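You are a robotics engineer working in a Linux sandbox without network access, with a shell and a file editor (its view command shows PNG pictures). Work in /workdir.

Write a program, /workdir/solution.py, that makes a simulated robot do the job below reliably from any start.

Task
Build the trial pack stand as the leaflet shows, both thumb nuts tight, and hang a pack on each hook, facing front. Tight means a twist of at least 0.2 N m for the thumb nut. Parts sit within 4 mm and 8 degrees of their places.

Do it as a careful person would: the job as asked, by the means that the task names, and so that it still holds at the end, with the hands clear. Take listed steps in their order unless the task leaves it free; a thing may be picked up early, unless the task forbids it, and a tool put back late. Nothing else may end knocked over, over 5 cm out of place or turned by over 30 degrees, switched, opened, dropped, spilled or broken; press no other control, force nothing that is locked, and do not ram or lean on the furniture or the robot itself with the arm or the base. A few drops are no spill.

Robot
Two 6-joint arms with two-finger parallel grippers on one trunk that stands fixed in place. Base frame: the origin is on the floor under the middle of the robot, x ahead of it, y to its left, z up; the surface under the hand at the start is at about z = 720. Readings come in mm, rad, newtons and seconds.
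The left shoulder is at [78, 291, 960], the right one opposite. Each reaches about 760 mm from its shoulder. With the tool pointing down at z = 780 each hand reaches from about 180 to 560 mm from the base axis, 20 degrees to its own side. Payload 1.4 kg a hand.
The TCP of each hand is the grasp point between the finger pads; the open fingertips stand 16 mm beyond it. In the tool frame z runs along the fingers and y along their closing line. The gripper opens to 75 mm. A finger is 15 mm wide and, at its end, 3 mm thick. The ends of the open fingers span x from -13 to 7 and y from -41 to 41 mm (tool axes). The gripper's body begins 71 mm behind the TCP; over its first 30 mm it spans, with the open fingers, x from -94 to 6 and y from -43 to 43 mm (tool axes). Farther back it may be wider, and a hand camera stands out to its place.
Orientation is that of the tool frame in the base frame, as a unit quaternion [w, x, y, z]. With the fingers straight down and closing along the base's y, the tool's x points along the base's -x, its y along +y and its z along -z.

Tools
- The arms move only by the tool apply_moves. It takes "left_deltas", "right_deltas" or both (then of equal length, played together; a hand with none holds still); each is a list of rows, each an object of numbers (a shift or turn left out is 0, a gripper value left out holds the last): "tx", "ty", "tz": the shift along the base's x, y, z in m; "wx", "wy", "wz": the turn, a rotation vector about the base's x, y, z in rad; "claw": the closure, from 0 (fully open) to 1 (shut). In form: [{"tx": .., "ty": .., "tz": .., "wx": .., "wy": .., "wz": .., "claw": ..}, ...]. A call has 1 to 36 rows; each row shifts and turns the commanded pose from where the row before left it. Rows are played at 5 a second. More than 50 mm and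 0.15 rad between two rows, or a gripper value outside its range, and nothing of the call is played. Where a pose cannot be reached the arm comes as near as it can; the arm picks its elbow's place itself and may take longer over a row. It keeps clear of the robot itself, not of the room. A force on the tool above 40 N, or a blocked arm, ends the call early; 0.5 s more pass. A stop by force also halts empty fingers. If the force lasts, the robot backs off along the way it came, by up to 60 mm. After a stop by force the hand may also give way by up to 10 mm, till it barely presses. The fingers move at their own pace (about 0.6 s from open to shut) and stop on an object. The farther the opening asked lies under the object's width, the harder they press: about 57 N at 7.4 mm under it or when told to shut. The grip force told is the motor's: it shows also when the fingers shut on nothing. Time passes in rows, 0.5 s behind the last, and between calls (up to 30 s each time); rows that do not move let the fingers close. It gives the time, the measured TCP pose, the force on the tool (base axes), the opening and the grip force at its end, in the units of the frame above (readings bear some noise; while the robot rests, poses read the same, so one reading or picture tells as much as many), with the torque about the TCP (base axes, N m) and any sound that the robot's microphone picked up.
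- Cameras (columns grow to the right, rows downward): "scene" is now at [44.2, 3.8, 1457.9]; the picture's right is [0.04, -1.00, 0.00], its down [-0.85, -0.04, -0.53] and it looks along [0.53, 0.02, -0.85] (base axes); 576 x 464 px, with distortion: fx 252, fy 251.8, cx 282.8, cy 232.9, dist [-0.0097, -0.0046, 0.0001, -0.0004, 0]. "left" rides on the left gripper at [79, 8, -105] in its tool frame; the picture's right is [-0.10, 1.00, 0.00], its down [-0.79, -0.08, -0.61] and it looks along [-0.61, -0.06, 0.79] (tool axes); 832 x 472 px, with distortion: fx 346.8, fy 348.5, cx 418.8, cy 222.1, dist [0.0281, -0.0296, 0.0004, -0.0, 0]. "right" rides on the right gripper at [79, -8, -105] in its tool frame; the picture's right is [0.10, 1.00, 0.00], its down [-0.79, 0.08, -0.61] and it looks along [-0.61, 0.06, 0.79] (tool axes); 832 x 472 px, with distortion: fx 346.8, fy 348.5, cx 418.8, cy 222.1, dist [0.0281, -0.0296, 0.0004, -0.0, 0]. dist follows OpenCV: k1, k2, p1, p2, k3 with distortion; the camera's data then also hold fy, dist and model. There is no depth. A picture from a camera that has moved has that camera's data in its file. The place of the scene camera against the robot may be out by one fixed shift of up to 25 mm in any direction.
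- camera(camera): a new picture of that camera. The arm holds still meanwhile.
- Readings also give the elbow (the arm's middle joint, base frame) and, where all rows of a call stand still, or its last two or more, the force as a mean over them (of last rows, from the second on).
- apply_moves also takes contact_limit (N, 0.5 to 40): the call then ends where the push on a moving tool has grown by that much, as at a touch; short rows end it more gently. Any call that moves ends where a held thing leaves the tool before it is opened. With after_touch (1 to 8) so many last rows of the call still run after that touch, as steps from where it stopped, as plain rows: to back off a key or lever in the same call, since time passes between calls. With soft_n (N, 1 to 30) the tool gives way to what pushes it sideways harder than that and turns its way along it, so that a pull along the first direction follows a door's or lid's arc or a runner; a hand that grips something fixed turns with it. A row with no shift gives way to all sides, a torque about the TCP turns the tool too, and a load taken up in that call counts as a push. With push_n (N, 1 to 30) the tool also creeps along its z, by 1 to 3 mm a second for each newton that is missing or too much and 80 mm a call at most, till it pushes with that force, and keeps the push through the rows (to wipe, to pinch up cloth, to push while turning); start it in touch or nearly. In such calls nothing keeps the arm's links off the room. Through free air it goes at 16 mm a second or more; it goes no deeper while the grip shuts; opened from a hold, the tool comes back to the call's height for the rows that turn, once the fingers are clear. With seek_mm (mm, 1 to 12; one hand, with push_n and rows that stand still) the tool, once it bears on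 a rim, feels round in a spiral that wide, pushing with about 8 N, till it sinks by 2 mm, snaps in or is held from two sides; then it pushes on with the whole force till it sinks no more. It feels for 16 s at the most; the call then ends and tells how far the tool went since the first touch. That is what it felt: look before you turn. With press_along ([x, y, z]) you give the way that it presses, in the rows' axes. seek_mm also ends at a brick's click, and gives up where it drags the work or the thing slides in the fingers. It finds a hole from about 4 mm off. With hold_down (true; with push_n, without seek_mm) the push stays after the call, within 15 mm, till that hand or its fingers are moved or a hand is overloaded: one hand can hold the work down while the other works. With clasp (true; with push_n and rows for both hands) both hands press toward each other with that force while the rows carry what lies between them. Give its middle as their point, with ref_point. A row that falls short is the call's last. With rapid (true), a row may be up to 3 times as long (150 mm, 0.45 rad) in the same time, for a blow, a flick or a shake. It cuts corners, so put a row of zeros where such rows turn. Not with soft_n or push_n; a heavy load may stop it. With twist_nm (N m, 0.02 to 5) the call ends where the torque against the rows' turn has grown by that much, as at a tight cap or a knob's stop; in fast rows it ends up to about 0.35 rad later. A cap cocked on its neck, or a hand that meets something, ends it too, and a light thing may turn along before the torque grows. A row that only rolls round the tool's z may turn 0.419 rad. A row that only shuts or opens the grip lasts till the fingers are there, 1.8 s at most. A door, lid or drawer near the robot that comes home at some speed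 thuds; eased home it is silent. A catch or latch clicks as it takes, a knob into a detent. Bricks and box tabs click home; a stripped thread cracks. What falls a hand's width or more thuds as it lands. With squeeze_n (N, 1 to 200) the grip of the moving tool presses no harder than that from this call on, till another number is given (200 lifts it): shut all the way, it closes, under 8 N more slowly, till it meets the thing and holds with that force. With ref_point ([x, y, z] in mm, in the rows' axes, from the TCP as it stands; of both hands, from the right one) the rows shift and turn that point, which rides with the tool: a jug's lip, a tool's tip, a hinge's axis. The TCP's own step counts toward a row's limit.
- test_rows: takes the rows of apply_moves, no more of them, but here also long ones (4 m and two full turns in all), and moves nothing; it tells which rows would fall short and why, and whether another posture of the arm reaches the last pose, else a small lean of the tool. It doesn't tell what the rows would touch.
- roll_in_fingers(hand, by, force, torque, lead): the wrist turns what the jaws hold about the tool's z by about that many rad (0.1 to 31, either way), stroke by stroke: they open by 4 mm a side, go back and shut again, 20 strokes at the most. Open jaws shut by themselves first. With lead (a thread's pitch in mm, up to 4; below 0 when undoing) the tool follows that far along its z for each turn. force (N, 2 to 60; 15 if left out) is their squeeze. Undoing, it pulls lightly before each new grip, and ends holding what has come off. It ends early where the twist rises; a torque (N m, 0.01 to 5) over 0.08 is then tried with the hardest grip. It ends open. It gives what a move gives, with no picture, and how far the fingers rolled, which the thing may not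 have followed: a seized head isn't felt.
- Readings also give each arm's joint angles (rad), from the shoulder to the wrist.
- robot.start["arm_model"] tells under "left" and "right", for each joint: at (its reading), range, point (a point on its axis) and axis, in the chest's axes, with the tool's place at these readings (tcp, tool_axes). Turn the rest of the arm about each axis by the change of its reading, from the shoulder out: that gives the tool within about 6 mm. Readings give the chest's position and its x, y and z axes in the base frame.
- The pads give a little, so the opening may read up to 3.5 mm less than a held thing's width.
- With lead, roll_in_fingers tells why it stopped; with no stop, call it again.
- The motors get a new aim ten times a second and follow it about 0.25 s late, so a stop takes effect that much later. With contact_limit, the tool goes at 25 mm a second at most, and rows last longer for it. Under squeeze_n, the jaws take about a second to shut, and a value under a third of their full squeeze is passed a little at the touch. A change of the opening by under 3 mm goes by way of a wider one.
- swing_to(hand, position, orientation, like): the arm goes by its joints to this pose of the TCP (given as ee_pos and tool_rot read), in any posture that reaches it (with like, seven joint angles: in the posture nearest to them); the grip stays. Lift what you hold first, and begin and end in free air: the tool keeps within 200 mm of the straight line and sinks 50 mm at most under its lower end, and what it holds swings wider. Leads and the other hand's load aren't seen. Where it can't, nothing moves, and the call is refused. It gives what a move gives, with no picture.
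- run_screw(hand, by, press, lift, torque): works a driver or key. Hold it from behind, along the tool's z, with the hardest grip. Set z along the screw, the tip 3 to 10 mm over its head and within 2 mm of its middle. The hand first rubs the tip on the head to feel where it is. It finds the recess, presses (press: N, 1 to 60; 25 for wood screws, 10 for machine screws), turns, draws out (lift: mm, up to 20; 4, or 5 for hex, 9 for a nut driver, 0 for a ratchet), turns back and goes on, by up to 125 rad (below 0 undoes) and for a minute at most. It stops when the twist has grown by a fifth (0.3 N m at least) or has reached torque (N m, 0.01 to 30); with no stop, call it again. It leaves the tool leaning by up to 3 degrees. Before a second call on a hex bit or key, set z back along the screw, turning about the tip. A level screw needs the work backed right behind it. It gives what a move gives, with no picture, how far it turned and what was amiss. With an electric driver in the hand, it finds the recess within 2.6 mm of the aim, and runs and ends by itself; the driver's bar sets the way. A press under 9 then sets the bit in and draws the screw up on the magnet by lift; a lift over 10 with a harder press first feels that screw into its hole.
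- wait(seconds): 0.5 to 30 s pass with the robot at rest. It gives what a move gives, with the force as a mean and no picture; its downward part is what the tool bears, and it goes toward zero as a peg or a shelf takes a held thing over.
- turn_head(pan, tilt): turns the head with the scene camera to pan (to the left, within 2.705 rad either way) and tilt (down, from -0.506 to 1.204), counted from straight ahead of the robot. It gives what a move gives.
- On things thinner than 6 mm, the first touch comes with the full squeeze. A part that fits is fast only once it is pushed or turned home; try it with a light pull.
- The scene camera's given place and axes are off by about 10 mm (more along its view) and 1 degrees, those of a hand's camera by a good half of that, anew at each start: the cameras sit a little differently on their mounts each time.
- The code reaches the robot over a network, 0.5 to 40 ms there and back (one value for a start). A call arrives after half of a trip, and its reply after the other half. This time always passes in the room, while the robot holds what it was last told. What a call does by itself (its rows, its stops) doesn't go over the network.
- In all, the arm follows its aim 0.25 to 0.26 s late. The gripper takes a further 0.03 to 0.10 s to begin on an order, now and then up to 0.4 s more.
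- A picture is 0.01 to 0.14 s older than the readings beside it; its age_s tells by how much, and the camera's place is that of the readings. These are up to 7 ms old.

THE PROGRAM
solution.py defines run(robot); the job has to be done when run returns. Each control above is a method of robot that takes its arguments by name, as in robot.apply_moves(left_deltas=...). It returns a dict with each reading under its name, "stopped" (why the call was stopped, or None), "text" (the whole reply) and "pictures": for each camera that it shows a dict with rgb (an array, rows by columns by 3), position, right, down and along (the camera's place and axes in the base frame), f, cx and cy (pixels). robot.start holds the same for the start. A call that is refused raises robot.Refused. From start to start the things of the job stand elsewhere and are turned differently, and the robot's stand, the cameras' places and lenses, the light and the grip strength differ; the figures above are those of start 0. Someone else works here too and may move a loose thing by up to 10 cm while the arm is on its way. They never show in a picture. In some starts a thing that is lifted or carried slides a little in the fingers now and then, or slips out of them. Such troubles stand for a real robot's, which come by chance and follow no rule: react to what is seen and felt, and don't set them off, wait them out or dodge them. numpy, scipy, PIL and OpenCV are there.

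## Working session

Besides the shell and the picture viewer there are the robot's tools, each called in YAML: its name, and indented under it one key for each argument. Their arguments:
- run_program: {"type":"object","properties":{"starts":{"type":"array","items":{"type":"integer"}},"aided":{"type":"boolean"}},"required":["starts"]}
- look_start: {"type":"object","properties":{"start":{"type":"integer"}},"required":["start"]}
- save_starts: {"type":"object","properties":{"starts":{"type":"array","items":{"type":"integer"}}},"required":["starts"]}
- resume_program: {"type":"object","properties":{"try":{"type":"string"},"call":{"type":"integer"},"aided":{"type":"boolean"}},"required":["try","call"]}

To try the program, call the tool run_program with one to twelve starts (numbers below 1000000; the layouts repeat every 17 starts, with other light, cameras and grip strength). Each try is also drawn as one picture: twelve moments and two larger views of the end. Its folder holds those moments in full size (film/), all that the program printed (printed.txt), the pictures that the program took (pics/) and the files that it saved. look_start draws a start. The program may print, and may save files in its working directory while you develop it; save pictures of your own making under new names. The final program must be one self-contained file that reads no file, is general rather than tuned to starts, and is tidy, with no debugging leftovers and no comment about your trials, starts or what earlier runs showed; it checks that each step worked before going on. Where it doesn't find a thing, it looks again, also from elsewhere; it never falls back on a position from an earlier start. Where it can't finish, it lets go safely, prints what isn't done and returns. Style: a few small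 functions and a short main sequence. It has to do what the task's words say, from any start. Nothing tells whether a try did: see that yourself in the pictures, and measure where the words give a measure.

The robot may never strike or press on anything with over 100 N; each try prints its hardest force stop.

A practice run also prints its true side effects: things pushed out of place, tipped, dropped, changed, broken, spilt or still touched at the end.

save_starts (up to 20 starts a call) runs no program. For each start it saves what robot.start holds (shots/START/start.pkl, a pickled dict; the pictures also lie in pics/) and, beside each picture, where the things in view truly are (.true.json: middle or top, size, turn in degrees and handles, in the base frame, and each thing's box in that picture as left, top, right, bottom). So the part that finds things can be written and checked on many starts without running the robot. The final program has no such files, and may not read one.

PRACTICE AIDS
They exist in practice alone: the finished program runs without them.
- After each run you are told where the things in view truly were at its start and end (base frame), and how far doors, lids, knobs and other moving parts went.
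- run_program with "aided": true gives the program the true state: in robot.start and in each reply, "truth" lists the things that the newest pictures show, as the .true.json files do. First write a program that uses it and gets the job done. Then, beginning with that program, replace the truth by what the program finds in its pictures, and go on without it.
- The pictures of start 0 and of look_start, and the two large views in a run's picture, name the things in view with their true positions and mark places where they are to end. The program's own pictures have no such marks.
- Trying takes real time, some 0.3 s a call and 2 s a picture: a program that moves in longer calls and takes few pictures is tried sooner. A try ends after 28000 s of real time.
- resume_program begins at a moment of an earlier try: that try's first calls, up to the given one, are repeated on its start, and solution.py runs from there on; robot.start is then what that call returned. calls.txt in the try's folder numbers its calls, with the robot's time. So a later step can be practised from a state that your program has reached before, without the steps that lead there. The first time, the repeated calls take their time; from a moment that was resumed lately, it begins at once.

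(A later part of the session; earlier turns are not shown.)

run_program:
  starts: [68,70,71,72,73,74,76,80,82,83,84,86]
  aided: true

```text
start 68: the program ran to its end; ended at 1425 s after 1010 calls; force stops 0; side effects: none; picture: runs/060_start68/film.png
truly, at the start (base frame, mm): stand base middle [556.0, -2.0, 739.0], turned -173.0 degrees; stand post middle [608.0, -176.0, 809.0], turned -99.0 degrees; stand post middle [596.0, -255.0, 809.0], turned -99.0 degrees; crossbar middle [380.0, 14.0, 731.0], turned -91.0 degrees; display hook middle [517.0, -150.0, 755.0], turned -99.0 degrees; vitamin d pack middle [457.0, 259.0, 767.0], turned -58.0 degrees; display hook middle [509.0, -201.0, 755.0], turned -99.0 degrees; probiotic pack middle [316.0, 219.0, 767.0], turned -108.0 degrees; display hook middle [501.0, -253.0, 755.0], turned -99.0 degrees; melatonin pack middle [492.0, 124.0, 767.0], turned -78.0 degrees; thumb nut middle [334.0, 67.0, 728.0], turned 5.0 degrees; thumb nut middle [358.0, -200.0, 728.0], turned 95.0 degrees; magnesium bottle middle [325.0, -525.0, 764.0], turned -80.0 degrees; turmeric bottle middle [415.0, -525.0, 763.0], turned -65.0 degrees; biotin bottle middle [355.0, -440.0, 758.0], turned -105.0 degrees; ginkgo bottle middle [455.0, -440.0, 761.0], turned -90.0 degrees
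truly, at the end (base frame, mm): stand base middle [405.0, 38.0, 739.0], turned -95.0 degrees; stand post middle [445.0, 157.0, 807.0], turned -6.0 degrees; stand post middle [424.0, -87.0, 807.0], turned -97.0 degrees; crossbar middle [435.0, 36.0, 869.0], turned -95.0 degrees; display hook middle [412.0, 112.0, 868.0], turned -95.0 degrees; vitamin d pack middle [409.0, 113.0, 825.0], turned -95.0 degrees; display hook middle [406.0, 39.0, 868.0], turned -95.0 degrees; probiotic pack middle [404.0, 39.0, 825.0], turned -95.0 degrees; display hook middle [400.0, -35.0, 868.0], turned -95.0 degrees; melatonin pack middle [400.0, -35.0, 825.0], turned -95.0 degrees; thumb nut middle [444.0, 157.0, 886.0], turned 134.0 degrees; thumb nut middle [424.0, -87.0, 886.0], turned -140.0 degrees; magnesium bottle middle [325.0, -525.0, 764.0], turned -80.0 degrees; biotin bottle middle [355.0, -440.0, 758.0], turned -105.0 degrees; turmeric bottle middle [415.0, -525.0, 763.0], turned -65.0 degrees; brown carton left bottom flap middle [345.0, -680.0, 728.0], turned to 0.0 degrees (shut 90.0, open 0.0)
truly, parts that move: brown carton left bottom flap turns from 90 (shut) to 0 (open) degrees: 0 at the start, 0 to 0 on the way, 0 at the end
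Setback: the first nut is not where it was.
The first nut is tight: it bears 0.44 N m.
The second nut is tight: it bears 0.52 N m.
The stand is built and the packs hang on it.
calls 1010 time 2436

start 70: the program ran to its end; ended at 1448 s after 1055 calls; force stops 0; side effects: none; picture: runs/060_start70/film.png
truly, at the start (base frame, mm): stand base middle [598.0, 98.0, 739.0], turned -93.0 degrees; stand post middle [608.0, -122.0, 809.0], turned -75.0 degrees; stand post middle [629.0, -199.0, 809.0], turned -75.0 degrees; crossbar middle [412.0, 43.0, 731.0], turned -89.0 degrees; display hook middle [514.0, -135.0, 755.0], turned -75.0 degrees; vitamin d pack middle [614.0, 373.0, 767.0], turned -100.0 degrees; display hook middle [528.0, -185.0, 755.0], turned -75.0 degrees; probiotic pack middle [410.0, 213.0, 767.0], turned -5.0 degrees; display hook middle [542.0, -235.0, 755.0], turned -75.0 degrees; melatonin pack middle [477.0, 252.0, 767.0], turned 174.0 degrees; thumb nut middle [351.0, 219.0, 728.0], turned 6.0 degrees; thumb nut middle [351.0, 29.0, 728.0], turned 71.0 degrees; magnesium bottle middle [375.0, -425.0, 764.0], turned -80.0 degrees; biotin bottle middle [405.0, -340.0, 758.0], turned -105.0 degrees; turmeric bottle middle [465.0, -425.0, 763.0], turned -65.0 degrees; brown carton left bottom flap middle [395.0, -580.0, 728.0], turned to 0.0 degrees (shut 90.0, open 0.0)
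truly, at the end (base frame, mm): stand base middle [403.0, 50.0, 739.0], turned -93.0 degrees; stand post middle [440.0, 170.0, 807.0], turned -5.0 degrees; stand post middle [426.0, -73.0, 807.0], turned -95.0 degrees; crossbar middle [433.0, 48.0, 869.0], turned -93.0 degrees; display hook middle [408.0, 122.0, 868.0], turned -93.0 degrees; vitamin d pack middle [407.0, 121.0, 825.0], turned -94.0 degrees; display hook middle [404.0, 50.0, 868.0], turned -93.0 degrees; probiotic pack middle [404.0, 50.0, 825.0], turned -94.0 degrees; display hook middle [400.0, -23.0, 868.0], turned -93.0 degrees; melatonin pack middle [397.0, -23.0, 825.0], turned -94.0 degrees; thumb nut middle [440.0, 170.0, 886.0], turned 84.0 degrees; thumb nut middle [426.0, -73.0, 886.0], turned -153.0 degrees; magnesium bottle middle [375.0, -425.0, 764.0], turned -80.0 degrees; brown carton left bottom flap middle [395.0, -580.0, 728.0], turned to 0.0 degrees (shut 90.0, open 0.0); brown carton front bottom flap middle [391.0, -610.0, 722.0], turned to 0.0 degrees (shut 90.0, open 0.0); biotin bottle middle [405.0, -340.0, 758.0], turned -105.0 degrees
truly, parts that move: brown carton left bottom flap turns from 90 (shut) to 0 (open) degrees: 0 at the start, 0 to 0 on the way, 0 at the end; brown carton front bottom flap turns from 90 (shut) to 0 (open) degrees: 0 at the start, 0 to 0 on the way, 0 at the end
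The first nut is tight: it bears 0.44 N m.
The second nut is tight: it bears 0.35 N m.
The stand is built and the packs hang on it.
calls 1055 time 2532

start 71: the program ran to its end; ended at 1394 s after 984 calls; force stops 0; side effects: none; picture: runs/060_start71/film.png
truly, at the start (base frame, mm): stand base middle [505.0, -27.0, 739.0], turned -64.0 degrees; stand post middle [494.0, -257.0, 809.0], turned -72.0 degrees; stand post middle [519.0, -334.0, 809.0], turned -72.0 degrees; crossbar middle [334.0, -37.0, 731.0], turned -91.0 degrees; display hook middle [402.0, -275.0, 755.0], turned -72.0 degrees; vitamin d pack middle [372.0, 294.0, 767.0], turned 41.0 degrees; display hook middle [418.0, -324.0, 755.0], turned -72.0 degrees; probiotic pack middle [363.0, 215.0, 767.0], turned 92.0 degrees; display hook middle [434.0, -374.0, 755.0], turned -72.0 degrees; melatonin pack middle [537.0, 168.0, 767.0], turned 164.0 degrees; thumb nut middle [290.0, 136.0, 728.0], turned 79.0 degrees; thumb nut middle [279.0, 46.0, 728.0], turned -37.0 degrees; parts holder middle [449.0, -314.0, 742.0], turned -72.0 degrees; biotin bottle middle [305.0, -490.0, 758.0], turned -105.0 degrees; ginkgo bottle middle [405.0, -490.0, 761.0], turned -90.0 degrees; turmeric bottle middle [365.0, -575.0, 763.0], turned -65.0 degrees
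truly, at the end (base frame, mm): stand base middle [396.0, 4.0, 739.0], turned -90.0 degrees; stand post middle [425.0, 126.0, 807.0], turned -1.0 degrees; stand post middle [427.0, -118.0, 807.0], turned -92.0 degrees; crossbar middle [426.0, 4.0, 869.0], turned -90.0 degrees; display hook middle [397.0, 77.0, 867.0], turned -90.0 degrees; vitamin d pack middle [396.0, 77.0, 825.0], turned -90.0 degrees; display hook middle [397.0, 6.0, 867.0], turned -90.0 degrees; probiotic pack middle [398.0, 6.0, 825.0], turned -89.0 degrees; display hook middle [398.0, -68.0, 867.0], turned -90.0 degrees; melatonin pack middle [398.0, -68.0, 825.0], turned -89.0 degrees; thumb nut middle [425.0, 126.0, 886.0], turned -119.0 degrees; thumb nut middle [427.0, -117.0, 886.0], turned 95.0 degrees; magnesium bottle middle [275.0, -575.0, 764.0], turned -80.0 degrees; biotin bottle middle [305.0, -490.0, 758.0], turned -105.0 degrees; turmeric bottle middle [365.0, -575.0, 763.0], turned -65.0 degrees; ginkgo bottle middle [405.0, -490.0, 761.0], turned -90.0 degrees
The first nut is tight: it bears 0.44 N m.
Setback: the second nut has not come tight.
The second nut is tight: it bears 0.36 N m.
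The stand is built and the packs hang on it.
calls 984 time 2400

start 72: the program ran to its end; ended at 1400 s after 1041 calls; force stops 0; side effects: none; picture: runs/060_start72/film.png
truly, at the start (base frame, mm): stand base middle [554.0, 56.0, 739.0], turned -178.0 degrees; stand post middle [451.0, -173.0, 809.0], turned -113.0 degrees; stand post middle [420.0, -247.0, 809.0], turned -113.0 degrees; crossbar middle [373.0, 76.0, 731.0], turned -91.0 degrees; display hook middle [370.0, -125.0, 755.0], turned -113.0 degrees; vitamin d pack middle [487.0, 305.0, 767.0], turned -77.0 degrees; display hook middle [350.0, -173.0, 755.0], turned -113.0 degrees; probiotic pack middle [420.0, 317.0, 767.0], turned -78.0 degrees; display hook middle [329.0, -220.0, 755.0], turned -113.0 degrees; melatonin pack middle [431.0, 215.0, 767.0], turned -83.0 degrees; thumb nut middle [305.0, 89.0, 728.0], turned 104.0 degrees; thumb nut middle [303.0, 1.0, 728.0], turned 14.0 degrees; magnesium bottle middle [325.0, -475.0, 764.0], turned -80.0 degrees; biotin bottle middle [355.0, -390.0, 758.0], turned -105.0 degrees; turmeric bottle middle [415.0, -475.0, 763.0], turned -65.0 degrees; ginkgo bottle middle [455.0, -390.0, 761.0], turned -90.0 degrees
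truly, at the end (base frame, mm): stand base middle [404.0, 74.0, 739.0], turned -102.0 degrees; stand post middle [458.0, 187.0, 807.0], turned -104.0 degrees; stand post middle [408.0, -52.0, 807.0], turned -14.0 degrees; crossbar middle [433.0, 68.0, 869.0], turned -102.0 degrees; display hook middle [420.0, 148.0, 868.0], turned -102.0 degrees; vitamin d pack middle [420.0, 148.0, 825.0], turned -101.0 degrees; display hook middle [405.0, 76.0, 868.0], turned -102.0 degrees; probiotic pack middle [404.0, 76.0, 825.0], turned -102.0 degrees; display hook middle [390.0, 3.0, 868.0], turned -102.0 degrees; melatonin pack middle [387.0, 4.0, 825.0], turned -102.0 degrees; thumb nut middle [458.0, 187.0, 886.0], turned 169.0 degrees; thumb nut middle [408.0, -52.0, 886.0], turned -107.0 degrees; magnesium bottle middle [325.0, -475.0, 764.0], turned -80.0 degrees; biotin bottle middle [355.0, -390.0, 758.0], turned -105.0 degrees; brown carton left bottom flap middle [345.0, -630.0, 728.0], turned to 0.0 degrees (shut 90.0, open 0.0); turmeric bottle middle [415.0, -475.0, 763.0], turned -65.0 degrees
truly, parts that move: brown carton left bottom flap turns from 90 (shut) to 0 (open) degrees: 0 at the start, 0 to 0 on the way, 0 at the end; brown carton front bottom flap turns from 90 (shut) to 0 (open) degrees: 0 at the start, 0 to 0 on the way, 0 at the end
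The first nut is tight: it bears 0.34 N m.
The second nut is tight: it bears 0.34 N m.
The stand is built and the packs hang on it.
calls 1041 time 2469

start 73: the program ran to its end; ended at 1459 s after 1069 calls; force stops 1, the hardest at 40 N; side effects: none; picture: runs/060_start73/film.png
truly, at the start (base frame, mm): stand base middle [627.0, -148.0, 739.0], turned 93.0 degrees; stand post middle [469.0, -222.0, 809.0], turned -91.0 degrees; stand post middle [468.0, -302.0, 809.0], turned -91.0 degrees; crossbar middle [483.0, -7.0, 731.0], turned -74.0 degrees; display hook middle [376.0, -208.0, 755.0], turned -91.0 degrees; vitamin d pack middle [390.0, 338.0, 767.0], turned -113.0 degrees; display hook middle [375.0, -260.0, 755.0], turned -91.0 degrees; probiotic pack middle [306.0, 224.0, 767.0], turned -175.0 degrees; display hook middle [374.0, -312.0, 755.0], turned -91.0 degrees; melatonin pack middle [521.0, 200.0, 767.0], turned 81.0 degrees; thumb nut middle [365.0, 102.0, 728.0], turned 1.0 degrees; thumb nut middle [367.0, -56.0, 728.0], turned -70.0 degrees; parts holder middle [408.0, -261.0, 742.0], turned -91.0 degrees; biotin bottle middle [355.0, -440.0, 758.0], turned -105.0 degrees; ginkgo bottle middle [455.0, -440.0, 761.0], turned -90.0 degrees
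truly, at the end (base frame, mm): stand base middle [410.0, 11.0, 739.0], turned -94.0 degrees; stand post middle [448.0, 130.0, 807.0], turned -6.0 degrees; stand post middle [431.0, -113.0, 807.0], turned -97.0 degrees; crossbar middle [440.0, 9.0, 869.0], turned -94.0 degrees; display hook middle [416.0, 86.0, 868.0], turned -94.0 degrees; vitamin d pack middle [417.0, 87.0, 825.0], turned -94.0 degrees; display hook middle [411.0, 12.0, 868.0], turned -94.0 degrees; probiotic pack middle [409.0, 12.0, 825.0], turned -94.0 degrees; display hook middle [406.0, -61.0, 868.0], turned -94.0 degrees; melatonin pack middle [405.0, -61.0, 825.0], turned -94.0 degrees; thumb nut middle [448.0, 130.0, 886.0], turned -171.0 degrees; thumb nut middle [431.0, -113.0, 886.0], turned -71.0 degrees; magnesium bottle middle [325.0, -525.0, 764.0], turned -80.0 degrees; biotin bottle middle [355.0, -440.0, 758.0], turned -105.0 degrees; turmeric bottle middle [415.0, -525.0, 763.0], turned -65.0 degrees; brown carton left bottom flap middle [345.0, -680.0, 728.0], turned to 0.0 degrees (shut 90.0, open 0.0)
truly, parts that move: brown carton left bottom flap turns from 90 (shut) to 0 (open) degrees: 0 at the start, 0 to 0 on the way, 0 at the end
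The first nut is tight: it bears 0.39 N m.
The second nut is tight: it bears 0.34 N m.
The stand is built and the packs hang on it.
calls 1069 time 2495

start 74: the program ran to its end; ended at 1361 s after 935 calls; force stops 0; side effects: none; picture: runs/060_start74/film.png
truly, at the start (base frame, mm): stand base middle [534.0, 56.0, 739.0], turned -77.0 degrees; stand post middle [599.0, -209.0, 809.0], turned -109.0 degrees; stand post middle [572.0, -285.0, 809.0], turned -109.0 degrees; crossbar middle [380.0, 13.0, 731.0], turned -86.0 degrees; display hook middle [515.0, -167.0, 755.0], turned -109.0 degrees; vitamin d pack middle [441.0, 312.0, 767.0], turned 89.0 degrees; display hook middle [498.0, -216.0, 755.0], turned -109.0 degrees; probiotic pack middle [365.0, 264.0, 767.0], turned -134.0 degrees; display hook middle [480.0, -265.0, 755.0], turned -109.0 degrees; melatonin pack middle [505.0, 302.0, 767.0], turned -111.0 degrees; thumb nut middle [308.0, 1.0, 728.0], turned 18.0 degrees; thumb nut middle [328.0, -137.0, 728.0], turned -96.0 degrees; magnesium bottle middle [325.0, -475.0, 764.0], turned -80.0 degrees; turmeric bottle middle [415.0, -475.0, 763.0], turned -65.0 degrees; biotin bottle middle [355.0, -390.0, 758.0], turned -105.0 degrees; ginkgo bottle middle [455.0, -390.0, 761.0], turned -90.0 degrees
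truly, at the end (base frame, mm): stand base middle [415.0, 38.0, 739.0], turned -96.0 degrees; stand post middle [458.0, 156.0, 807.0], turned -8.0 degrees; stand post middle [432.0, -87.0, 807.0], turned -99.0 degrees; crossbar middle [445.0, 35.0, 869.0], turned -96.0 degrees; display hook middle [424.0, 110.0, 868.0], turned -96.0 degrees; vitamin d pack middle [424.0, 110.0, 825.0], turned -96.0 degrees; display hook middle [417.0, 39.0, 868.0], turned -96.0 degrees; probiotic pack middle [416.0, 39.0, 825.0], turned -97.0 degrees; display hook middle [409.0, -34.0, 868.0], turned -96.0 degrees; melatonin pack middle [407.0, -34.0, 825.0], turned -97.0 degrees; thumb nut middle [458.0, 156.0, 886.0], turned 169.0 degrees; thumb nut middle [431.0, -87.0, 886.0], turned 116.0 degrees; magnesium bottle middle [325.0, -475.0, 764.0], turned -80.0 degrees; biotin bottle middle [355.0, -390.0, 758.0], turned -105.0 degrees; brown carton left bottom flap middle [345.0, -630.0, 728.0], turned to 0.0 degrees (shut 90.0, open 0.0); turmeric bottle middle [415.0, -475.0, 763.0], turned -65.0 degrees
truly, parts that move: brown carton left bottom flap turns from 90 (shut) to 0 (open) degrees: 0 at the start, 0 to 0 on the way, 0 at the end
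The first nut is tight: it bears 0.57 N m.
The second nut is tight: it bears 0.36 N m.
The stand is built and the packs hang on it.
calls 935 time 2353

start 76: the program ran to its end; ended at 1284 s after 899 calls; force stops 0; side effects: none; picture: runs/060_start76/film.png
truly, at the start (base frame, mm): stand base middle [457.0, 142.0, 739.0], turned -76.0 degrees; stand post middle [393.0, -140.0, 809.0], turned -110.0 degrees; stand post middle [366.0, -215.0, 809.0], turned -110.0 degrees; crossbar middle [326.0, 101.0, 731.0], turned -90.0 degrees; display hook middle [309.0, -97.0, 755.0], turned -110.0 degrees; vitamin d pack middle [361.0, 362.0, 767.0], turned -82.0 degrees; display hook middle [291.0, -146.0, 755.0], turned -110.0 degrees; probiotic pack middle [239.0, 233.0, 767.0], turned -90.0 degrees; display hook middle [274.0, -195.0, 755.0], turned -110.0 degrees; melatonin pack middle [475.0, 379.0, 767.0], turned -116.0 degrees; thumb nut middle [249.0, 302.0, 728.0], turned 77.0 degrees; thumb nut middle [232.0, 120.0, 728.0], turned -70.0 degrees; parts holder middle [323.0, -157.0, 742.0], turned -110.0 degrees; biotin bottle middle [305.0, -340.0, 758.0], turned -105.0 degrees; ginkgo bottle middle [405.0, -340.0, 761.0], turned -90.0 degrees
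truly, at the end (base frame, mm): stand base middle [411.0, 77.0, 739.0], turned -103.0 degrees; stand post middle [467.0, 189.0, 807.0], turned -105.0 degrees; stand post middle [412.0, -49.0, 807.0], turned -15.0 degrees; crossbar middle [440.0, 70.0, 869.0], turned -103.0 degrees; display hook middle [428.0, 147.0, 868.0], turned -103.0 degrees; vitamin d pack middle [427.0, 147.0, 825.0], turned -103.0 degrees; display hook middle [412.0, 76.0, 868.0], turned -103.0 degrees; probiotic pack middle [411.0, 77.0, 825.0], turned -103.0 degrees; display hook middle [395.0, 5.0, 868.0], turned -103.0 degrees; melatonin pack middle [394.0, 5.0, 825.0], turned -103.0 degrees; thumb nut middle [467.0, 189.0, 886.0], turned 80.0 degrees; thumb nut middle [412.0, -49.0, 886.0], turned -163.0 degrees; magnesium bottle middle [275.0, -425.0, 764.0], turned -80.0 degrees; brown carton left bottom flap middle [295.0, -580.0, 728.0], turned to 0.0 degrees (shut 90.0, open 0.0); brown carton front bottom flap middle [291.0, -610.0, 722.0], turned to 0.0 degrees (shut 90.0, open 0.0); biotin bottle middle [305.0, -340.0, 758.0], turned -105.0 degrees
truly, parts that move: brown carton left bottom flap turns from 90 (shut) to 0 (open) degrees: 0 at the start, 0 to 0 on the way, 0 at the end; brown carton front bottom flap turns from 90 (shut) to 0 (open) degrees: 0 at the start, 0 to 0 on the way, 0 at the end
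The first nut is tight: it bears 0.37 N m.
Setback: the robot is in its own way.
Setback: the robot is in its own way.
Setback: the thread of the second nut has not caught.
The second nut is tight: it bears 0.42 N m.
The stand is built and the packs hang on it.
calls 899 time 2312

start 80: the program ran to its end; ended at 1460 s after 1067 calls; force stops 0; side effects: none; picture: runs/060_start80/film.png
truly, at the start (base frame, mm): stand base middle [554.0, 92.0, 739.0], turned -66.0 degrees; stand post middle [541.0, -153.0, 809.0], turned -103.0 degrees; stand post middle [523.0, -231.0, 809.0], turned -103.0 degrees; crossbar middle [388.0, 80.0, 731.0], turned 96.0 degrees; display hook middle [453.0, -120.0, 755.0], turned -103.0 degrees; display hook middle [441.0, -171.0, 755.0], turned -103.0 degrees; probiotic pack middle [307.0, 201.0, 767.0], turned -69.0 degrees; display hook middle [429.0, -222.0, 755.0], turned -103.0 degrees; melatonin pack middle [466.0, 297.0, 767.0], turned 2.0 degrees; thumb nut middle [397.0, 263.0, 728.0], turned 102.0 degrees; thumb nut middle [324.0, -33.0, 728.0], turned 104.0 degrees; magnesium bottle middle [325.0, -475.0, 764.0], turned -80.0 degrees; turmeric bottle middle [415.0, -475.0, 763.0], turned -65.0 degrees; biotin bottle middle [355.0, -390.0, 758.0], turned -105.0 degrees; ginkgo bottle middle [455.0, -390.0, 761.0], turned -90.0 degrees; cranberry bottle middle [505.0, -475.0, 762.0], turned -98.0 degrees
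truly, at the end (base frame, mm): stand base middle [405.0, 90.0, 739.0], turned -105.0 degrees; stand post middle [466.0, 201.0, 807.0], turned -17.0 degrees; stand post middle [403.0, -36.0, 807.0], turned -17.0 degrees; crossbar middle [435.0, 83.0, 869.0], turned 75.0 degrees; display hook middle [427.0, 163.0, 868.0], turned -105.0 degrees; vitamin d pack middle [425.0, 164.0, 825.0], turned -105.0 degrees; display hook middle [408.0, 91.0, 868.0], turned -105.0 degrees; probiotic pack middle [407.0, 92.0, 825.0], turned -106.0 degrees; display hook middle [388.0, 18.0, 868.0], turned -105.0 degrees; melatonin pack middle [387.0, 19.0, 825.0], turned -105.0 degrees; thumb nut middle [465.0, 201.0, 886.0], turned -132.0 degrees; thumb nut middle [403.0, -36.0, 886.0], turned -139.0 degrees; magnesium bottle middle [325.0, -475.0, 764.0], turned -80.0 degrees; biotin bottle middle [355.0, -390.0, 758.0], turned -105.0 degrees; brown carton left bottom flap middle [345.0, -630.0, 728.0], turned to 0.0 degrees (shut 90.0, open 0.0); turmeric bottle middle [415.0, -475.0, 763.0], turned -65.0 degrees
truly, parts that move: brown carton left bottom flap turns from 90 (shut) to 0 (open) degrees: 0 at the start, 0 to 0 on the way, 0 at the end; brown carton front bottom flap turns from 90 (shut) to 0 (open) degrees: 0 at the start, 0 to 0 on the way, 0 at the end
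The first nut is tight: it bears 0.42 N m.
The second nut is tight: it bears 0.35 N m.
The stand is built and the packs hang on it.
calls 1067 time 2496

start 82: the program ran to its end; ended at 1374 s after 974 calls; force stops 0; side effects: none; picture: runs/060_start82/film.png
truly, at the start (base frame, mm): stand base middle [530.0, 11.0, 739.0], turned 98.0 degrees; stand post middle [521.0, -270.0, 809.0], turned -115.0 degrees; stand post middle [488.0, -343.0, 809.0], turned -115.0 degrees; crossbar middle [380.0, -4.0, 731.0], turned 84.0 degrees; display hook middle [441.0, -221.0, 755.0], turned -115.0 degrees; vitamin d pack middle [302.0, 285.0, 767.0], turned 169.0 degrees; display hook middle [420.0, -268.0, 755.0], turned -115.0 degrees; probiotic pack middle [419.0, 284.0, 767.0], turned -64.0 degrees; display hook middle [398.0, -315.0, 755.0], turned -115.0 degrees; melatonin pack middle [488.0, 205.0, 767.0], turned -66.0 degrees; thumb nut middle [392.0, 182.0, 728.0], turned 18.0 degrees; thumb nut middle [272.0, -154.0, 728.0], turned -80.0 degrees; magnesium bottle middle [275.0, -525.0, 764.0], turned -80.0 degrees; biotin bottle middle [305.0, -440.0, 758.0], turned -105.0 degrees; turmeric bottle middle [365.0, -525.0, 763.0], turned -65.0 degrees; ginkgo bottle middle [405.0, -440.0, 761.0], turned -90.0 degrees
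truly, at the end (base frame, mm): stand base middle [397.0, 0.0, 739.0], turned -91.0 degrees; stand post middle [428.0, 121.0, 807.0], turned -3.0 degrees; stand post middle [426.0, -123.0, 807.0], turned -93.0 degrees; crossbar middle [427.0, -1.0, 869.0], turned 90.0 degrees; display hook middle [399.0, 74.0, 868.0], turned -90.0 degrees; vitamin d pack middle [399.0, 74.0, 825.0], turned -91.0 degrees; display hook middle [399.0, -1.0, 868.0], turned -90.0 degrees; probiotic pack middle [397.0, -2.0, 825.0], turned -90.0 degrees; display hook middle [398.0, -74.0, 868.0], turned -90.0 degrees; melatonin pack middle [398.0, -74.0, 825.0], turned -90.0 degrees; thumb nut middle [428.0, 121.0, 886.0], turned 58.0 degrees; thumb nut middle [426.0, -123.0, 886.0], turned -19.0 degrees; magnesium bottle middle [275.0, -525.0, 764.0], turned -80.0 degrees; biotin bottle middle [305.0, -440.0, 758.0], turned -105.0 degrees; turmeric bottle middle [365.0, -525.0, 763.0], turned -65.0 degrees; brown carton left bottom flap middle [295.0, -680.0, 728.0], turned to 0.0 degrees (shut 90.0, open 0.0)
truly, parts that move: brown carton left bottom flap turns from 90 (shut) to 0 (open) degrees: 0 at the start, 0 to 0 on the way, 0 at the end
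The first nut is tight: it bears 0.41 N m.
The second nut is tight: it bears 0.36 N m.
The stand is built and the packs hang on it.
calls 974 time 2405

start 83: the program ran to its end; ended at 1394 s after 864 calls; force stops 0; side effects: none; picture: runs/060_start83/film.png
truly, at the start (base frame, mm): stand base middle [608.0, -3.0, 739.0], turned -178.0 degrees; stand post middle [625.0, -197.0, 809.0], turned -99.0 degrees; stand post middle [613.0, -276.0, 809.0], turned -99.0 degrees; crossbar middle [434.0, -33.0, 731.0], turned -88.0 degrees; display hook middle [535.0, -170.0, 755.0], turned -99.0 degrees; vitamin d pack middle [355.0, 305.0, 767.0], turned -147.0 degrees; display hook middle [527.0, -222.0, 755.0], turned -99.0 degrees; probiotic pack middle [361.0, 229.0, 767.0], turned -131.0 degrees; display hook middle [518.0, -273.0, 755.0], turned -99.0 degrees; melatonin pack middle [513.0, 260.0, 767.0], turned -60.0 degrees; thumb nut middle [437.0, 239.0, 728.0], turned -24.0 degrees; thumb nut middle [351.0, 71.0, 728.0], turned -43.0 degrees; magnesium bottle middle [375.0, -475.0, 764.0], turned -80.0 degrees; turmeric bottle middle [465.0, -475.0, 763.0], turned -65.0 degrees; brown carton left bottom flap middle [395.0, -630.0, 728.0], turned to 0.0 degrees (shut 90.0, open 0.0); biotin bottle middle [405.0, -390.0, 758.0], turned -105.0 degrees
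truly, at the end (base frame, mm): stand base middle [404.0, 22.0, 739.0], turned -92.0 degrees; stand post middle [440.0, 143.0, 807.0], turned -5.0 degrees; stand post middle [429.0, -102.0, 807.0], turned -95.0 degrees; crossbar middle [435.0, 21.0, 869.0], turned -92.0 degrees; display hook middle [409.0, 97.0, 868.0], turned -92.0 degrees; vitamin d pack middle [355.0, 305.0, 767.0], turned -147.0 degrees; display hook middle [406.0, 23.0, 868.0], turned -92.0 degrees; probiotic pack middle [361.0, 229.0, 767.0], turned -131.0 degrees; display hook middle [402.0, -268.0, 730.0], turned -169.0 degrees; melatonin pack middle [513.0, 260.0, 767.0], turned -60.0 degrees; thumb nut middle [440.0, 143.0, 886.0], turned 73.0 degrees; thumb nut middle [429.0, -102.0, 886.0], turned 33.0 degrees; magnesium bottle middle [375.0, -475.0, 764.0], turned -80.0 degrees; biotin bottle middle [405.0, -390.0, 758.0], turned -105.0 degrees; brown carton left bottom flap middle [395.0, -630.0, 728.0], turned to 0.0 degrees (shut 90.0, open 0.0); brown carton front bottom flap middle [391.0, -660.0, 722.0], turned to 0.0 degrees (shut 90.0, open 0.0)
truly, parts that move: brown carton left bottom flap turns from 90 (shut) to 0 (open) degrees: 0 at the start, 0 to 0 on the way, 0 at the end; brown carton front bottom flap turns from 90 (shut) to 0 (open) degrees: 0 at the start, 0 to 0 on the way, 0 at the end
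Setback: the arm was stopped: stopped in row 1 (left hand): the held thing left the tool; the commanded pose is now the measured one.
Setback: the bar is not where it was.
The first nut is tight: it bears 0.45 N m.
The second nut is tight: it bears 0.40 N m.
Setback: a pose is out of reach.
Setback: a pose is out of reach.
Setback: a pose is out of reach.
Setback: a pose is out of reach.
Setback: a pose is out of reach.
Setback: a pose is out of reach.
Setback: a pose is out of reach.
Not done: third hook, orange pack, green pack, blue pack.
calls 864 time 2465

start 84: the program ran to its end; ended at 1023 s after 685 calls; force stops 0; side effects: none; picture: runs/060_start84/film.png
truly, at the start (base frame, mm): stand base middle [491.0, 66.0, 739.0], turned -116.0 degrees; stand post middle [525.0, -186.0, 809.0], turned -104.0 degrees; stand post middle [506.0, -263.0, 809.0], turned -104.0 degrees; crossbar middle [323.0, 79.0, 731.0], turned -84.0 degrees; display hook middle [437.0, -152.0, 755.0], turned -104.0 degrees; vitamin d pack middle [396.0, 267.0, 767.0], turned 40.0 degrees; display hook middle [425.0, -202.0, 755.0], turned -104.0 degrees; probiotic pack middle [328.0, 263.0, 767.0], turned -104.0 degrees; display hook middle [412.0, -253.0, 755.0], turned -104.0 degrees; melatonin pack middle [498.0, 278.0, 767.0], turned -78.0 degrees; thumb nut middle [268.0, 158.0, 728.0], turned 10.0 degrees; thumb nut middle [265.0, 27.0, 728.0], turned 4.0 degrees; parts holder middle [457.0, -210.0, 742.0], turned -104.0 degrees; ginkgo bottle middle [405.0, -390.0, 761.0], turned -90.0 degrees; biotin bottle middle [305.0, -390.0, 758.0], turned -105.0 degrees; turmeric bottle middle [365.0, -475.0, 763.0], turned -65.0 degrees
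truly, at the end (base frame, mm): stand base middle [403.0, 43.0, 739.0], turned -94.0 degrees; stand post middle [441.0, 163.0, 807.0], turned -5.0 degrees; stand post middle [424.0, -81.0, 807.0], turned -96.0 degrees; crossbar middle [433.0, 42.0, 869.0], turned -94.0 degrees; display hook middle [409.0, 119.0, 868.0], turned -94.0 degrees; vitamin d pack middle [396.0, 267.0, 767.0], turned 40.0 degrees; display hook middle [404.0, 45.0, 868.0], turned -94.0 degrees; probiotic pack middle [328.0, 263.0, 767.0], turned -104.0 degrees; display hook middle [336.0, -145.0, 730.0], turned 139.0 degrees; melatonin pack middle [498.0, 278.0, 767.0], turned -78.0 degrees; thumb nut middle [441.0, 163.0, 886.0], turned 107.0 degrees; thumb nut middle [424.0, -80.0, 886.0], turned 15.0 degrees; magnesium bottle middle [275.0, -475.0, 764.0], turned -80.0 degrees; biotin bottle middle [305.0, -390.0, 758.0], turned -105.0 degrees; turmeric bottle middle [365.0, -475.0, 763.0], turned -65.0 degrees; brown carton left bottom flap middle [295.0, -630.0, 728.0], turned to 0.0 degrees (shut 90.0, open 0.0)
truly, parts that move: brown carton left bottom flap turns from 90 (shut) to 0 (open) degrees: 0 at the start, 0 to 0 on the way, 0 at the end
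The first nut is tight: it bears 0.41 N m.
The second nut is tight: it bears 0.39 N m.
Setback: a pose is out of reach.
Setback: a pose is out of reach.
Setback: a pose is out of reach.
Setback: a pose is out of reach.
Setback: a pose is out of reach.
Setback: a pose is out of reach.
Setback: a pose is out of reach.
Not done: third hook, orange pack, green pack, blue pack.
calls 685 time 1926

start 86: the program ran to its end; ended at 1459 s after 995 calls; force stops 0; side effects: none; picture: runs/060_start86/film.png
truly, at the start (base frame, mm): stand base middle [441.0, 55.0, 739.0], turned -96.0 degrees; stand post middle [397.0, -159.0, 809.0], turned -81.0 degrees; stand post middle [409.0, -238.0, 809.0], turned -81.0 degrees; crossbar middle [321.0, 71.0, 731.0], turned -85.0 degrees; display hook middle [302.0, -161.0, 755.0], turned -81.0 degrees; vitamin d pack middle [367.0, 353.0, 767.0], turned -5.0 degrees; display hook middle [310.0, -213.0, 755.0], turned -81.0 degrees; probiotic pack middle [234.0, 228.0, 767.0], turned 134.0 degrees; display hook middle [318.0, -264.0, 755.0], turned -81.0 degrees; melatonin pack middle [387.0, 253.0, 767.0], turned -55.0 degrees; thumb nut middle [209.0, 96.0, 728.0], turned 34.0 degrees; thumb nut middle [207.0, -23.0, 728.0], turned -116.0 degrees; parts holder middle [344.0, -208.0, 742.0], turned -81.0 degrees; ginkgo bottle middle [355.0, -390.0, 761.0], turned -90.0 degrees; biotin bottle middle [255.0, -390.0, 758.0], turned -105.0 degrees; leaflet middle [649.0, 83.0, 853.0], turned -89.0 degrees
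truly, at the end (base frame, mm): stand base middle [404.0, 43.0, 739.0], turned -96.0 degrees; stand post middle [447.0, 162.0, 807.0], turned 82.0 degrees; stand post middle [421.0, -81.0, 807.0], turned -99.0 degrees; crossbar middle [434.0, 41.0, 869.0], turned -96.0 degrees; display hook middle [413.0, 116.0, 868.0], turned -96.0 degrees; vitamin d pack middle [414.0, 116.0, 826.0], turned -96.0 degrees; display hook middle [405.0, 43.0, 868.0], turned -96.0 degrees; probiotic pack middle [403.0, 43.0, 825.0], turned -96.0 degrees; display hook middle [397.0, -31.0, 868.0], turned -96.0 degrees; melatonin pack middle [396.0, -30.0, 825.0], turned -96.0 degrees; thumb nut middle [446.0, 162.0, 886.0], turned 88.0 degrees; thumb nut middle [421.0, -81.0, 886.0], turned -81.0 degrees; magnesium bottle middle [225.0, -475.0, 764.0], turned -80.0 degrees; biotin bottle middle [255.0, -390.0, 758.0], turned -105.0 degrees; turmeric bottle middle [315.0, -475.0, 763.0], turned -65.0 degrees; brown carton left bottom flap middle [245.0, -630.0, 728.0], turned to 0.0 degrees (shut 90.0, open 0.0)
truly, parts that move: brown carton left bottom flap turns from 90 (shut) to 0 (open) degrees: 0 at the start, 0 to 0 on the way, 0 at the end
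Setback: the arm was stopped: stopped in row 9 (left hand): the held thing left the tool; the commanded pose is now the measured one.
The first nut is tight: it bears 0.47 N m.
The second nut is tight: it bears 0.37 N m.
The stand is built and the packs hang on it.
calls 995 time 2558
```

```bash
cd /workdir/dev; grep -n "checkpoint\|!!" ../runs/060_start84/log.txt | tail -40; ./lg 060_start84 "checkpoint third hook" 170 | head -90
```

```text
1:==== checkpoint survey call 0
42:==== checkpoint take_stock call 22
76:==== checkpoint set_base call 42
213:==== checkpoint clear_stand call 140
216:==== checkpoint left post call 140
318:==== checkpoint right post call 193
421:==== checkpoint bar call 245
543:==== checkpoint first nut call 306
746:==== checkpoint second nut call 438
943:==== checkpoint first hook call 566
1034:==== checkpoint second hook call 610
1123:==== checkpoint third hook call 651
1154:  !! travel a pose is out of reach
1155:==== checkpoint setback call 666
1159:==== checkpoint third hook call 667
1166:  !! travel a pose is out of reach
1167:==== checkpoint setback call 667
1171:==== checkpoint third hook call 668
1178:  !! travel a pose is out of reach
1179:==== checkpoint setback call 668
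1183:==== checkpoint third hook call 669
1190:  !! travel a pose is out of reach
1191:==== checkpoint setback call 669
1195:==== checkpoint third hook call 670
1202:  !! travel a pose is out of reach
1203:==== checkpoint setback call 670
1207:==== checkpoint third hook call 671
1214:  !! travel a pose is out of reach
1215:==== checkpoint setback call 671
1219:==== checkpoint third hook call 672
1226:  !! travel a pose is out of reach
1227:==== checkpoint setback call 672
==== checkpoint third hook call 651
#651 fit third hook
#651 keep_track
#651 fetch third hook
#651 plan third hook [-0. -0.2 32. ] 
#651 grasp third hook right grip(p0 w12.6 b11)
#651 travel right [ 438.9 -262.1 837.5] 
 #654 right holh:84 thih:72 basb:85 sup82
 #658 right holh:85 thih:74 basb:-
#665 check_load right
 #666 right holh:83 thih:84 basb:91 sup81
#666 plan third hook [-0. -0.2 32. ] 
#666 present right
#666 travel right [428.1 -34. 931.5]
 !! travel a pose is out of reach
==== checkpoint setback call 666
#666 recover
#666 check_load right
 #667 right holh:84 thih:85 basb:92 sup81
==== checkpoint third hook call 667
#667 fit third hook
#667 keep_track
#667 fetch third hook
#667 plan third hook [-0. -0.2 32. ] 
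#667 present right
#667 travel right [428.2 -33.7 931.3]
 !! travel a pose is out of reach
==== checkpoint setback call 667
#667 recover
#667 check_load right
 #668 right holh:84 thih:84 basb:93 sup82
==== checkpoint third hook call 668
#668 fit third hook
#668 keep_track
#668 fetch third hook
#668 plan third hook [-0. -0.2 32. ] 
#668 present right
#668 travel right [428.2 -33.5 931.2]
 !! travel a pose is out of reach
==== checkpoint setback call 668
#668 recover
#668 check_load right
 #669 right holh:84 thih:85 basb:93 sup83
==== checkpoint third hook call 669
#669 fit third hook
#669 keep_track
#669 fetch third hook
#669 plan third hook [-0. -0.2 32. ] 
#669 present right
#669 travel right [428.3 -33.4 931.1]
 !! travel a pose is out of reach
==== checkpoint setback call 669
#669 recover
#669 check_load right
 #670 right holh:84 thih:84 basb:93 sup83
==== checkpoint third hook call 670
#670 fit third hook
#670 keep_track
#670 fetch third hook
#670 plan third hook [-0. -0.2 32. ] 
#670 present right
#670 travel right [428.3 -33.3 931. ]
 !! travel a pose is out of reach
==== checkpoint setback call 670
#670 recover
#670 check_load right
 #671 right holh:84 thih:82 basb:94 sup83
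==== checkpoint third hook call 671
#671 fit third hook
#671 keep_track
#671 fetch third hook
#671 plan third hook [-0. -0.2 32. ] 
#671 present right
#671 travel right [428.4 -33.3 931. ]
 !! travel a pose is out of reach
==== checkpoint setback call 671
#671 recover
#671 check_load right
 #672 right holh:84 thih:83 basb:93 sup83
==== checkpoint third hook call 672
#672 fit third hook
#672 keep_track
#672 fetch third hook
#672 plan third hook [-0. -0.2 32. ] 
#672 present right
#672 travel right [428.4 -33.3 930.9]
 !! travel a pose is out of reach
==== checkpoint setback call 672
#672 recover
#672 check_load right
```

```bash
cd /workdir/dev; cat src/g_arms.py
```

```text
# ---------------------------------------------------------------- moving the arms

OTHER = {'left': 'right', 'right': 'left'}
WOBBLE = spread(0.8, 0.8, 0.8, 0.25, 0.25, 0.25)
JOINT_REACH = np.array([400, 450, 350, 240, 170, 120])
LEEWAY = 0.05
TUCKED = np.array([0, -0.3, 1.9, 1.35, 0, 0])


def read_angles(reply, hand):
    angles = np.delete(reply[hand + '_joint angles'], 2) - [0, 0, 0, 0, np.pi / 2, 0]
    pose = forward(hand, angles * np.where([1, 0, 0, 0, 1, 1], -SIDE[hand], 1))
    pose[:3, 3] = reply[hand + '_ee_pos']
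    return inverse(hand, pose)


def aimed_at(point, yaw, pitch, back=0.0):
    """The pose of a tool that points at a point from some way back."""
    return shift(*point) @ rz(yaw) @ ry(-pitch) @ DOWN @ shift(0, 0, -back)


def size(step, lever=100.0):
    return np.hypot(norm(step[:3]), lever * norm(step[3:]))


def row(step):
    return dict(zip(('tx', 'ty', 'tz', 'wx', 'wy', 'wz'), map(float, np.r_[step[:3] / 1000, step[3:]])))


def line(corners, pace):
    """Joint angles along straight lines through some corners, about pace mm apart."""
    path = []
    for start, end in zip(corners, corners[1:]):
        count = int(np.ceil(norm((end - start) * JOINT_REACH) / pace))
        path += list(np.linspace(start, end, count + 1)[1:])
    return path


def roundabout(start, end, free):
    """A path of free joint angles, found by growing trees from both ends and then cutting corners; or None."""
    trees = [[start]], [[end]]
    for round_ in range(150):
        aim, tips = CHANCE.normal(start + CHANCE.uniform() * (end - start) - [0, 0.2, 0, 0, 0, 0], 0.35), [None, None]
        for side in (round_ % 2, 1 - round_ % 2):
            branch = min(trees[side], key=lambda branch: norm((branch[-1] - aim) * JOINT_REACH))
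            for angles in takewhile(free, line([branch[-1], aim], 28)):
                trees[side].append(branch := branch + [angles])
            aim, tips[side] = branch[-1], branch
        if np.allclose(tips[0][-1], tips[1][-1]):
            path = tips[0] + tips[1][-2::-1] if len(tips[1]) > 1 else tips[0]
            for _ in range(25):
                first, last = np.sort(CHANCE.choice(len(path), 2, replace=False))
                if all(map(free, CHANCE.permutation(cut := line([path[first], path[last]], 28)))):
                    path[first + 1:last + 1] = cut
            return path[1:]


class Arms(World):
    """Moves the arms between the things on the table. Poses given to it are true ones, not read ones."""

    def __init__(self, robot):
        super().__init__()
        self.robot, self.reply, self.setbacks = robot, robot.start, 0
        for hand in SIDE:
            self.add(hand + ' joints', Joints(hand, read_angles(self.reply, hand)), Joints.PRIOR)
            self.add(hand, Frame(hand + ' joints', EYE), WOBBLE)
            self.openings[hand] = self.reply[hand + '_width']

    def joints(self, hand):
        return self.frames[hand + ' joints']

    def reading(self, hand):
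        return forward(hand, self.joints(hand).angles)

    def angles_for(self, hand, tool):
        return self.joints(hand).reading_for(tool @ inv(self.frames[hand].local))

    def strain(self, hand, tools):
        """A cost that grows toward the joints' limits and as the arm is stretched, which makes it unsteady."""
        angles = self.joints(hand).reading_for(tools)
        slack, bend = leeway(angles), np.clip(angles[..., 2] - ELBOW_BEND, 0.1, np.pi / 2)
        return np.where(slack > LEEWAY, 0.1 / np.maximum(slack, LEEWAY) + 2 / np.sin(bend) - 2, np.inf)

    def whims(self, count):
        """Random costs that vary the choices when a step is tried again."""
        return CHANCE.uniform(0, min(2, 0.7 * self.setbacks), count)

    def held(self, hand):
        return next((part for part in self.parts if self.frames[part].parent == hand), None)

    def read(self, reply):
        self.reply = reply
        for hand in SIDE:
            joints, angles = self.joints(hand), read_angles(reply, hand)
            kept = np.exp(-norm((angles - joints.angles) * JOINT_REACH) / 200)
            joints.angles, self.openings[hand] = angles, reply[hand + '_width']
            joints.correct(0)
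            self.fade(hand, kept, WOBBLE)
        return reply['stopped']

    def play(self, hand, steps, opening=None, pace=45.0, **options):
        """Shifts and turns the commanded pose step by step; the fingers move at the end. Tells why it was stopped."""
        rows = []
        for step in np.array(steps, float):
            count = int(max(norm(step[:3]) / pace, norm(step[3:]) / 0.145)) + 1
            rows += [row(step / count)] * count
        if opening is not None:
            rows[-3:] = [{**each, 'claw': 1 - opening / 75} for each in rows[-3:]]
        for first in range(0, len(rows), 36):
            if self.read(self.robot.apply_moves(**{hand + '_deltas': rows[first:first + 36]}, **options)):
                return self.reply['stopped']

    def meets_robot(self, hand, steps):
        return 'would meet' in self.robot.test_rows(**{hand + '_deltas': [row(step) for step in steps]})['text']

    def steps(self, hand, path):
        poses = [self.reading(hand)] + [forward(hand, angles) for angles in path]
        return [between(*pair) for pair in zip(poses, poses[1:])]

    def follow(self, hand, path, **options):
        """Runs through some joint angles."""
        return self.play(hand, self.steps(hand, path), **options)

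    def miss(self, hand, goal):
        return between(self.reading(hand), forward(hand, self.angles_for(hand, goal)))

    def glide(self, hand, goal, leg=20.0, tolerance=0.8, rounds=5, **options):
        """Goes straight to a pose, making up for friction and sag by the readings after each leg."""
        start = self.pose(hand)
        way = between(start, goal)
        for part in np.linspace(0, 1, int(size(way) / leg) + 2)[1:]:
            if part < 1 or size(way) > tolerance:
                self.insist(self.play(hand, [self.miss(hand, stepped(start, part * way))], **options))
        for _ in range(rounds):
            if size(self.miss(hand, goal)) < tolerance:
                break
            self.insist(self.play(hand, [0.7 * self.miss(hand, goal)], **options))
        return size(self.miss(hand, goal))

    @staticmethod
    def insist(stopped):
        if stopped:
            raise Setback(f'the arm was stopped: {stopped}')

    def jaws(self, hand, opening, **options):
        """Opens or shuts a hand; a stop by force halts the fingers, so they are then told again."""
        for _ in range(3):
            if 'force' not in (self.play(hand, np.zeros((2, 6)), opening, **options) or ''):
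                break

    def bodies(self, hand, opening=None):
        """What moves with a hand: shapes and their poses in the tool's frame."""
        back = inv(self.pose(hand))
        return ([(gripper_shape(round(max(opening or 0, self.openings[hand]))), EYE)]
                + [(KINDS[name].shape, back @ self.pose(name)) for name in self.family(hand)[1:]])

    def obstacles(self, *skip):
        """The shapes and poses of all things but these and what rides on them."""
        skip = [name for thing in skip for name in self.family(thing)]
        return ([(KINDS[name].shape, self.pose(name)) for name in self.parts if name not in skip] + [(DECK, EYE)]
                + [(gripper_shape(round(self.openings[hand])), self.pose(hand)) for hand in SIDE if hand not in skip])

    def headroom(self, points):
        """How far points are from things that are not parts; those are taken to be tall, most so in their middle."""
        room = on_map(self.room, points)
        return np.maximum(room, (points[:, 2] - TABLE - 100 + 1.5 * np.minimum(room, 0)) / 1.5)

    def clearance(self, bodies, tool, obstacles, limit=30.0, table=True):
        for shape, offset in bodies:
            dots = apply(tool @ offset, shape.dots)
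            limit = min(limit, dots[:, 2].min() - TABLE if table else limit, self.headroom(dots).min())
            for other, where in obstacles:
                limit = gap(shape, tool @ offset, other, where, limit) if limit > 0 else limit
        return limit

    def arm_room(self, hand, angles, obstacles, others=()):
        """The clearance of an arm above its hand from things, and of all of it from the other arm at some angles."""
        balls, radii, arm = limbs(hand, angles), BALLS[:, 4], slice(2, 8)
        limit = min(40, (self.headroom(balls) - 0.7 * radii)[arm].min())
        for other in others:
            apart = norm(balls[:, None] - limbs(OTHER[hand], other), axis=2) - radii[:, None] - radii
            limit = min(limit, apart.min() - 5)
        for shape, pose in obstacles:
            limit = shape.distance(apply(inv(pose), balls[arm]), limit, radii[arm])
        return limit

    def room_at(self, hand, angles, bodies, obstacles, others=()):
        """The clearance of a whole arm at some angles."""
        limit = self.arm_room(hand, angles, obstacles, [self.joints(OTHER[hand]).angles, *others])
        return self.clearance(bodies, self.joints(hand).true_pose(angles), obstacles, limit)

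    def route(self, hand, end, opening):
        """Joint angles that lead to the end clear of all things: directly, over a raised way or round about.
        A load is kept over the table."""
        start, bodies, obstacles = self.joints(hand).angles, self.bodies(hand, opening), self.obstacles(hand)
        clear = lambda angles: self.room_at(hand, angles, bodies, obstacles)
        tucked = lambda angles, share: angles + share * (TUCKED - angles) * [0, 1, 1, 1, 0, 0]
        inland = lambda angles: on_map(self.inland, forward(hand, angles)[:3, 3])
        ends = [(angles, clear(angles) - 3) for angles in (start, end)]
        if self.arm_room(hand, end, obstacles) < 0:
            raise Blocked('there is no room for the arm')

        def raised(angles, height):
            higher = inverse(hand, shift(0, 0, height) @ forward(hand, angles))
            return higher if leeway(higher) > LEEWAY else angles - [0, height / 400, 0, 0, 0, 0]

        def safe(angles, margin):
            needed = min(margin, *(room + 0.15 * norm((angles - near) * JOINT_REACH) for near, room in ends))
            astray = self.held(hand) and margin > 10 and inland(angles) < min(100, inland(start), inland(end)) - 20
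            return not astray and leeway(angles) > min(0, leeway(start)) and clear(angles) >= needed

        ways = [[]] + [[raised(start, up), raised(end, down)] for up, down in
                       sorted(product((0, 50, 110, 180), repeat=2), key=sum)[1:]]
        ways += [[tucked(raised(start, up), share), tucked(raised(end, up), share)]
                 for share, up in product((0.5, 1), (0, 60))]
        for margin in (38, 22, 10):
            for way in ways:
                path = line([start, *way, end], 28)
                if all(safe(angles, margin) for angles in CHANCE.permutation(path)):
                    return path
            if margin < 30 and (path := roundabout(start, end, lambda angles: safe(angles, margin))):
                return path
        raise Blocked('there is no free way for the arm')

    def travel(self, hand, goal, opening=None):
        """Goes to a pose in free air."""
        end = self.angles_for(hand, goal)
        if leeway(end) < 0:
            raise Blocked('a pose is out of reach')
        load = self.held(hand)
        path = self.route(hand, end, opening) or [end]
        if self.meets_robot(hand, self.steps(hand, path[::-1][::1 + len(path) // 20][::-1])):
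            raise Blocked('the robot is in its own way')
        self.insist(self.follow(hand, path if load else path[::-1][::2][::-1], opening=opening))
        if size(self.miss(hand, goal)) > 40:
            raise Setback('the arm fell short')

    def give_way(self, hand):
        """Takes a hand away from the other arm if it has got close to it."""
        bodies, obstacles = self.bodies(hand), self.obstacles(hand)
        room = lambda way: self.room_at(hand, inverse(hand, shift(*way) @ self.reading(hand)), bodies, obstacles)
        if self.arm_room(hand, self.joints(hand).angles, [], [self.joints(OTHER[hand]).angles]) < 25:
            ways = 20 * unit(np.array(list(product((-1, 0, 1), repeat=3))))
            way = max(ways, key=lambda way: room(way) + room(2 * way))
            self.play(hand, [np.r_[2 * way, 0, 0, 0]], pace=15)

    def park(self, *hands):
        for hand in hands:
            goal = shift(60, 300 * SIDE[hand]) @ rz(70 * SIDE[hand]) @ aimed_at((220, 0, 1000), 0, 5)
            if size(self.miss(hand, goal)) > 50:
                self.travel(hand, goal)
```

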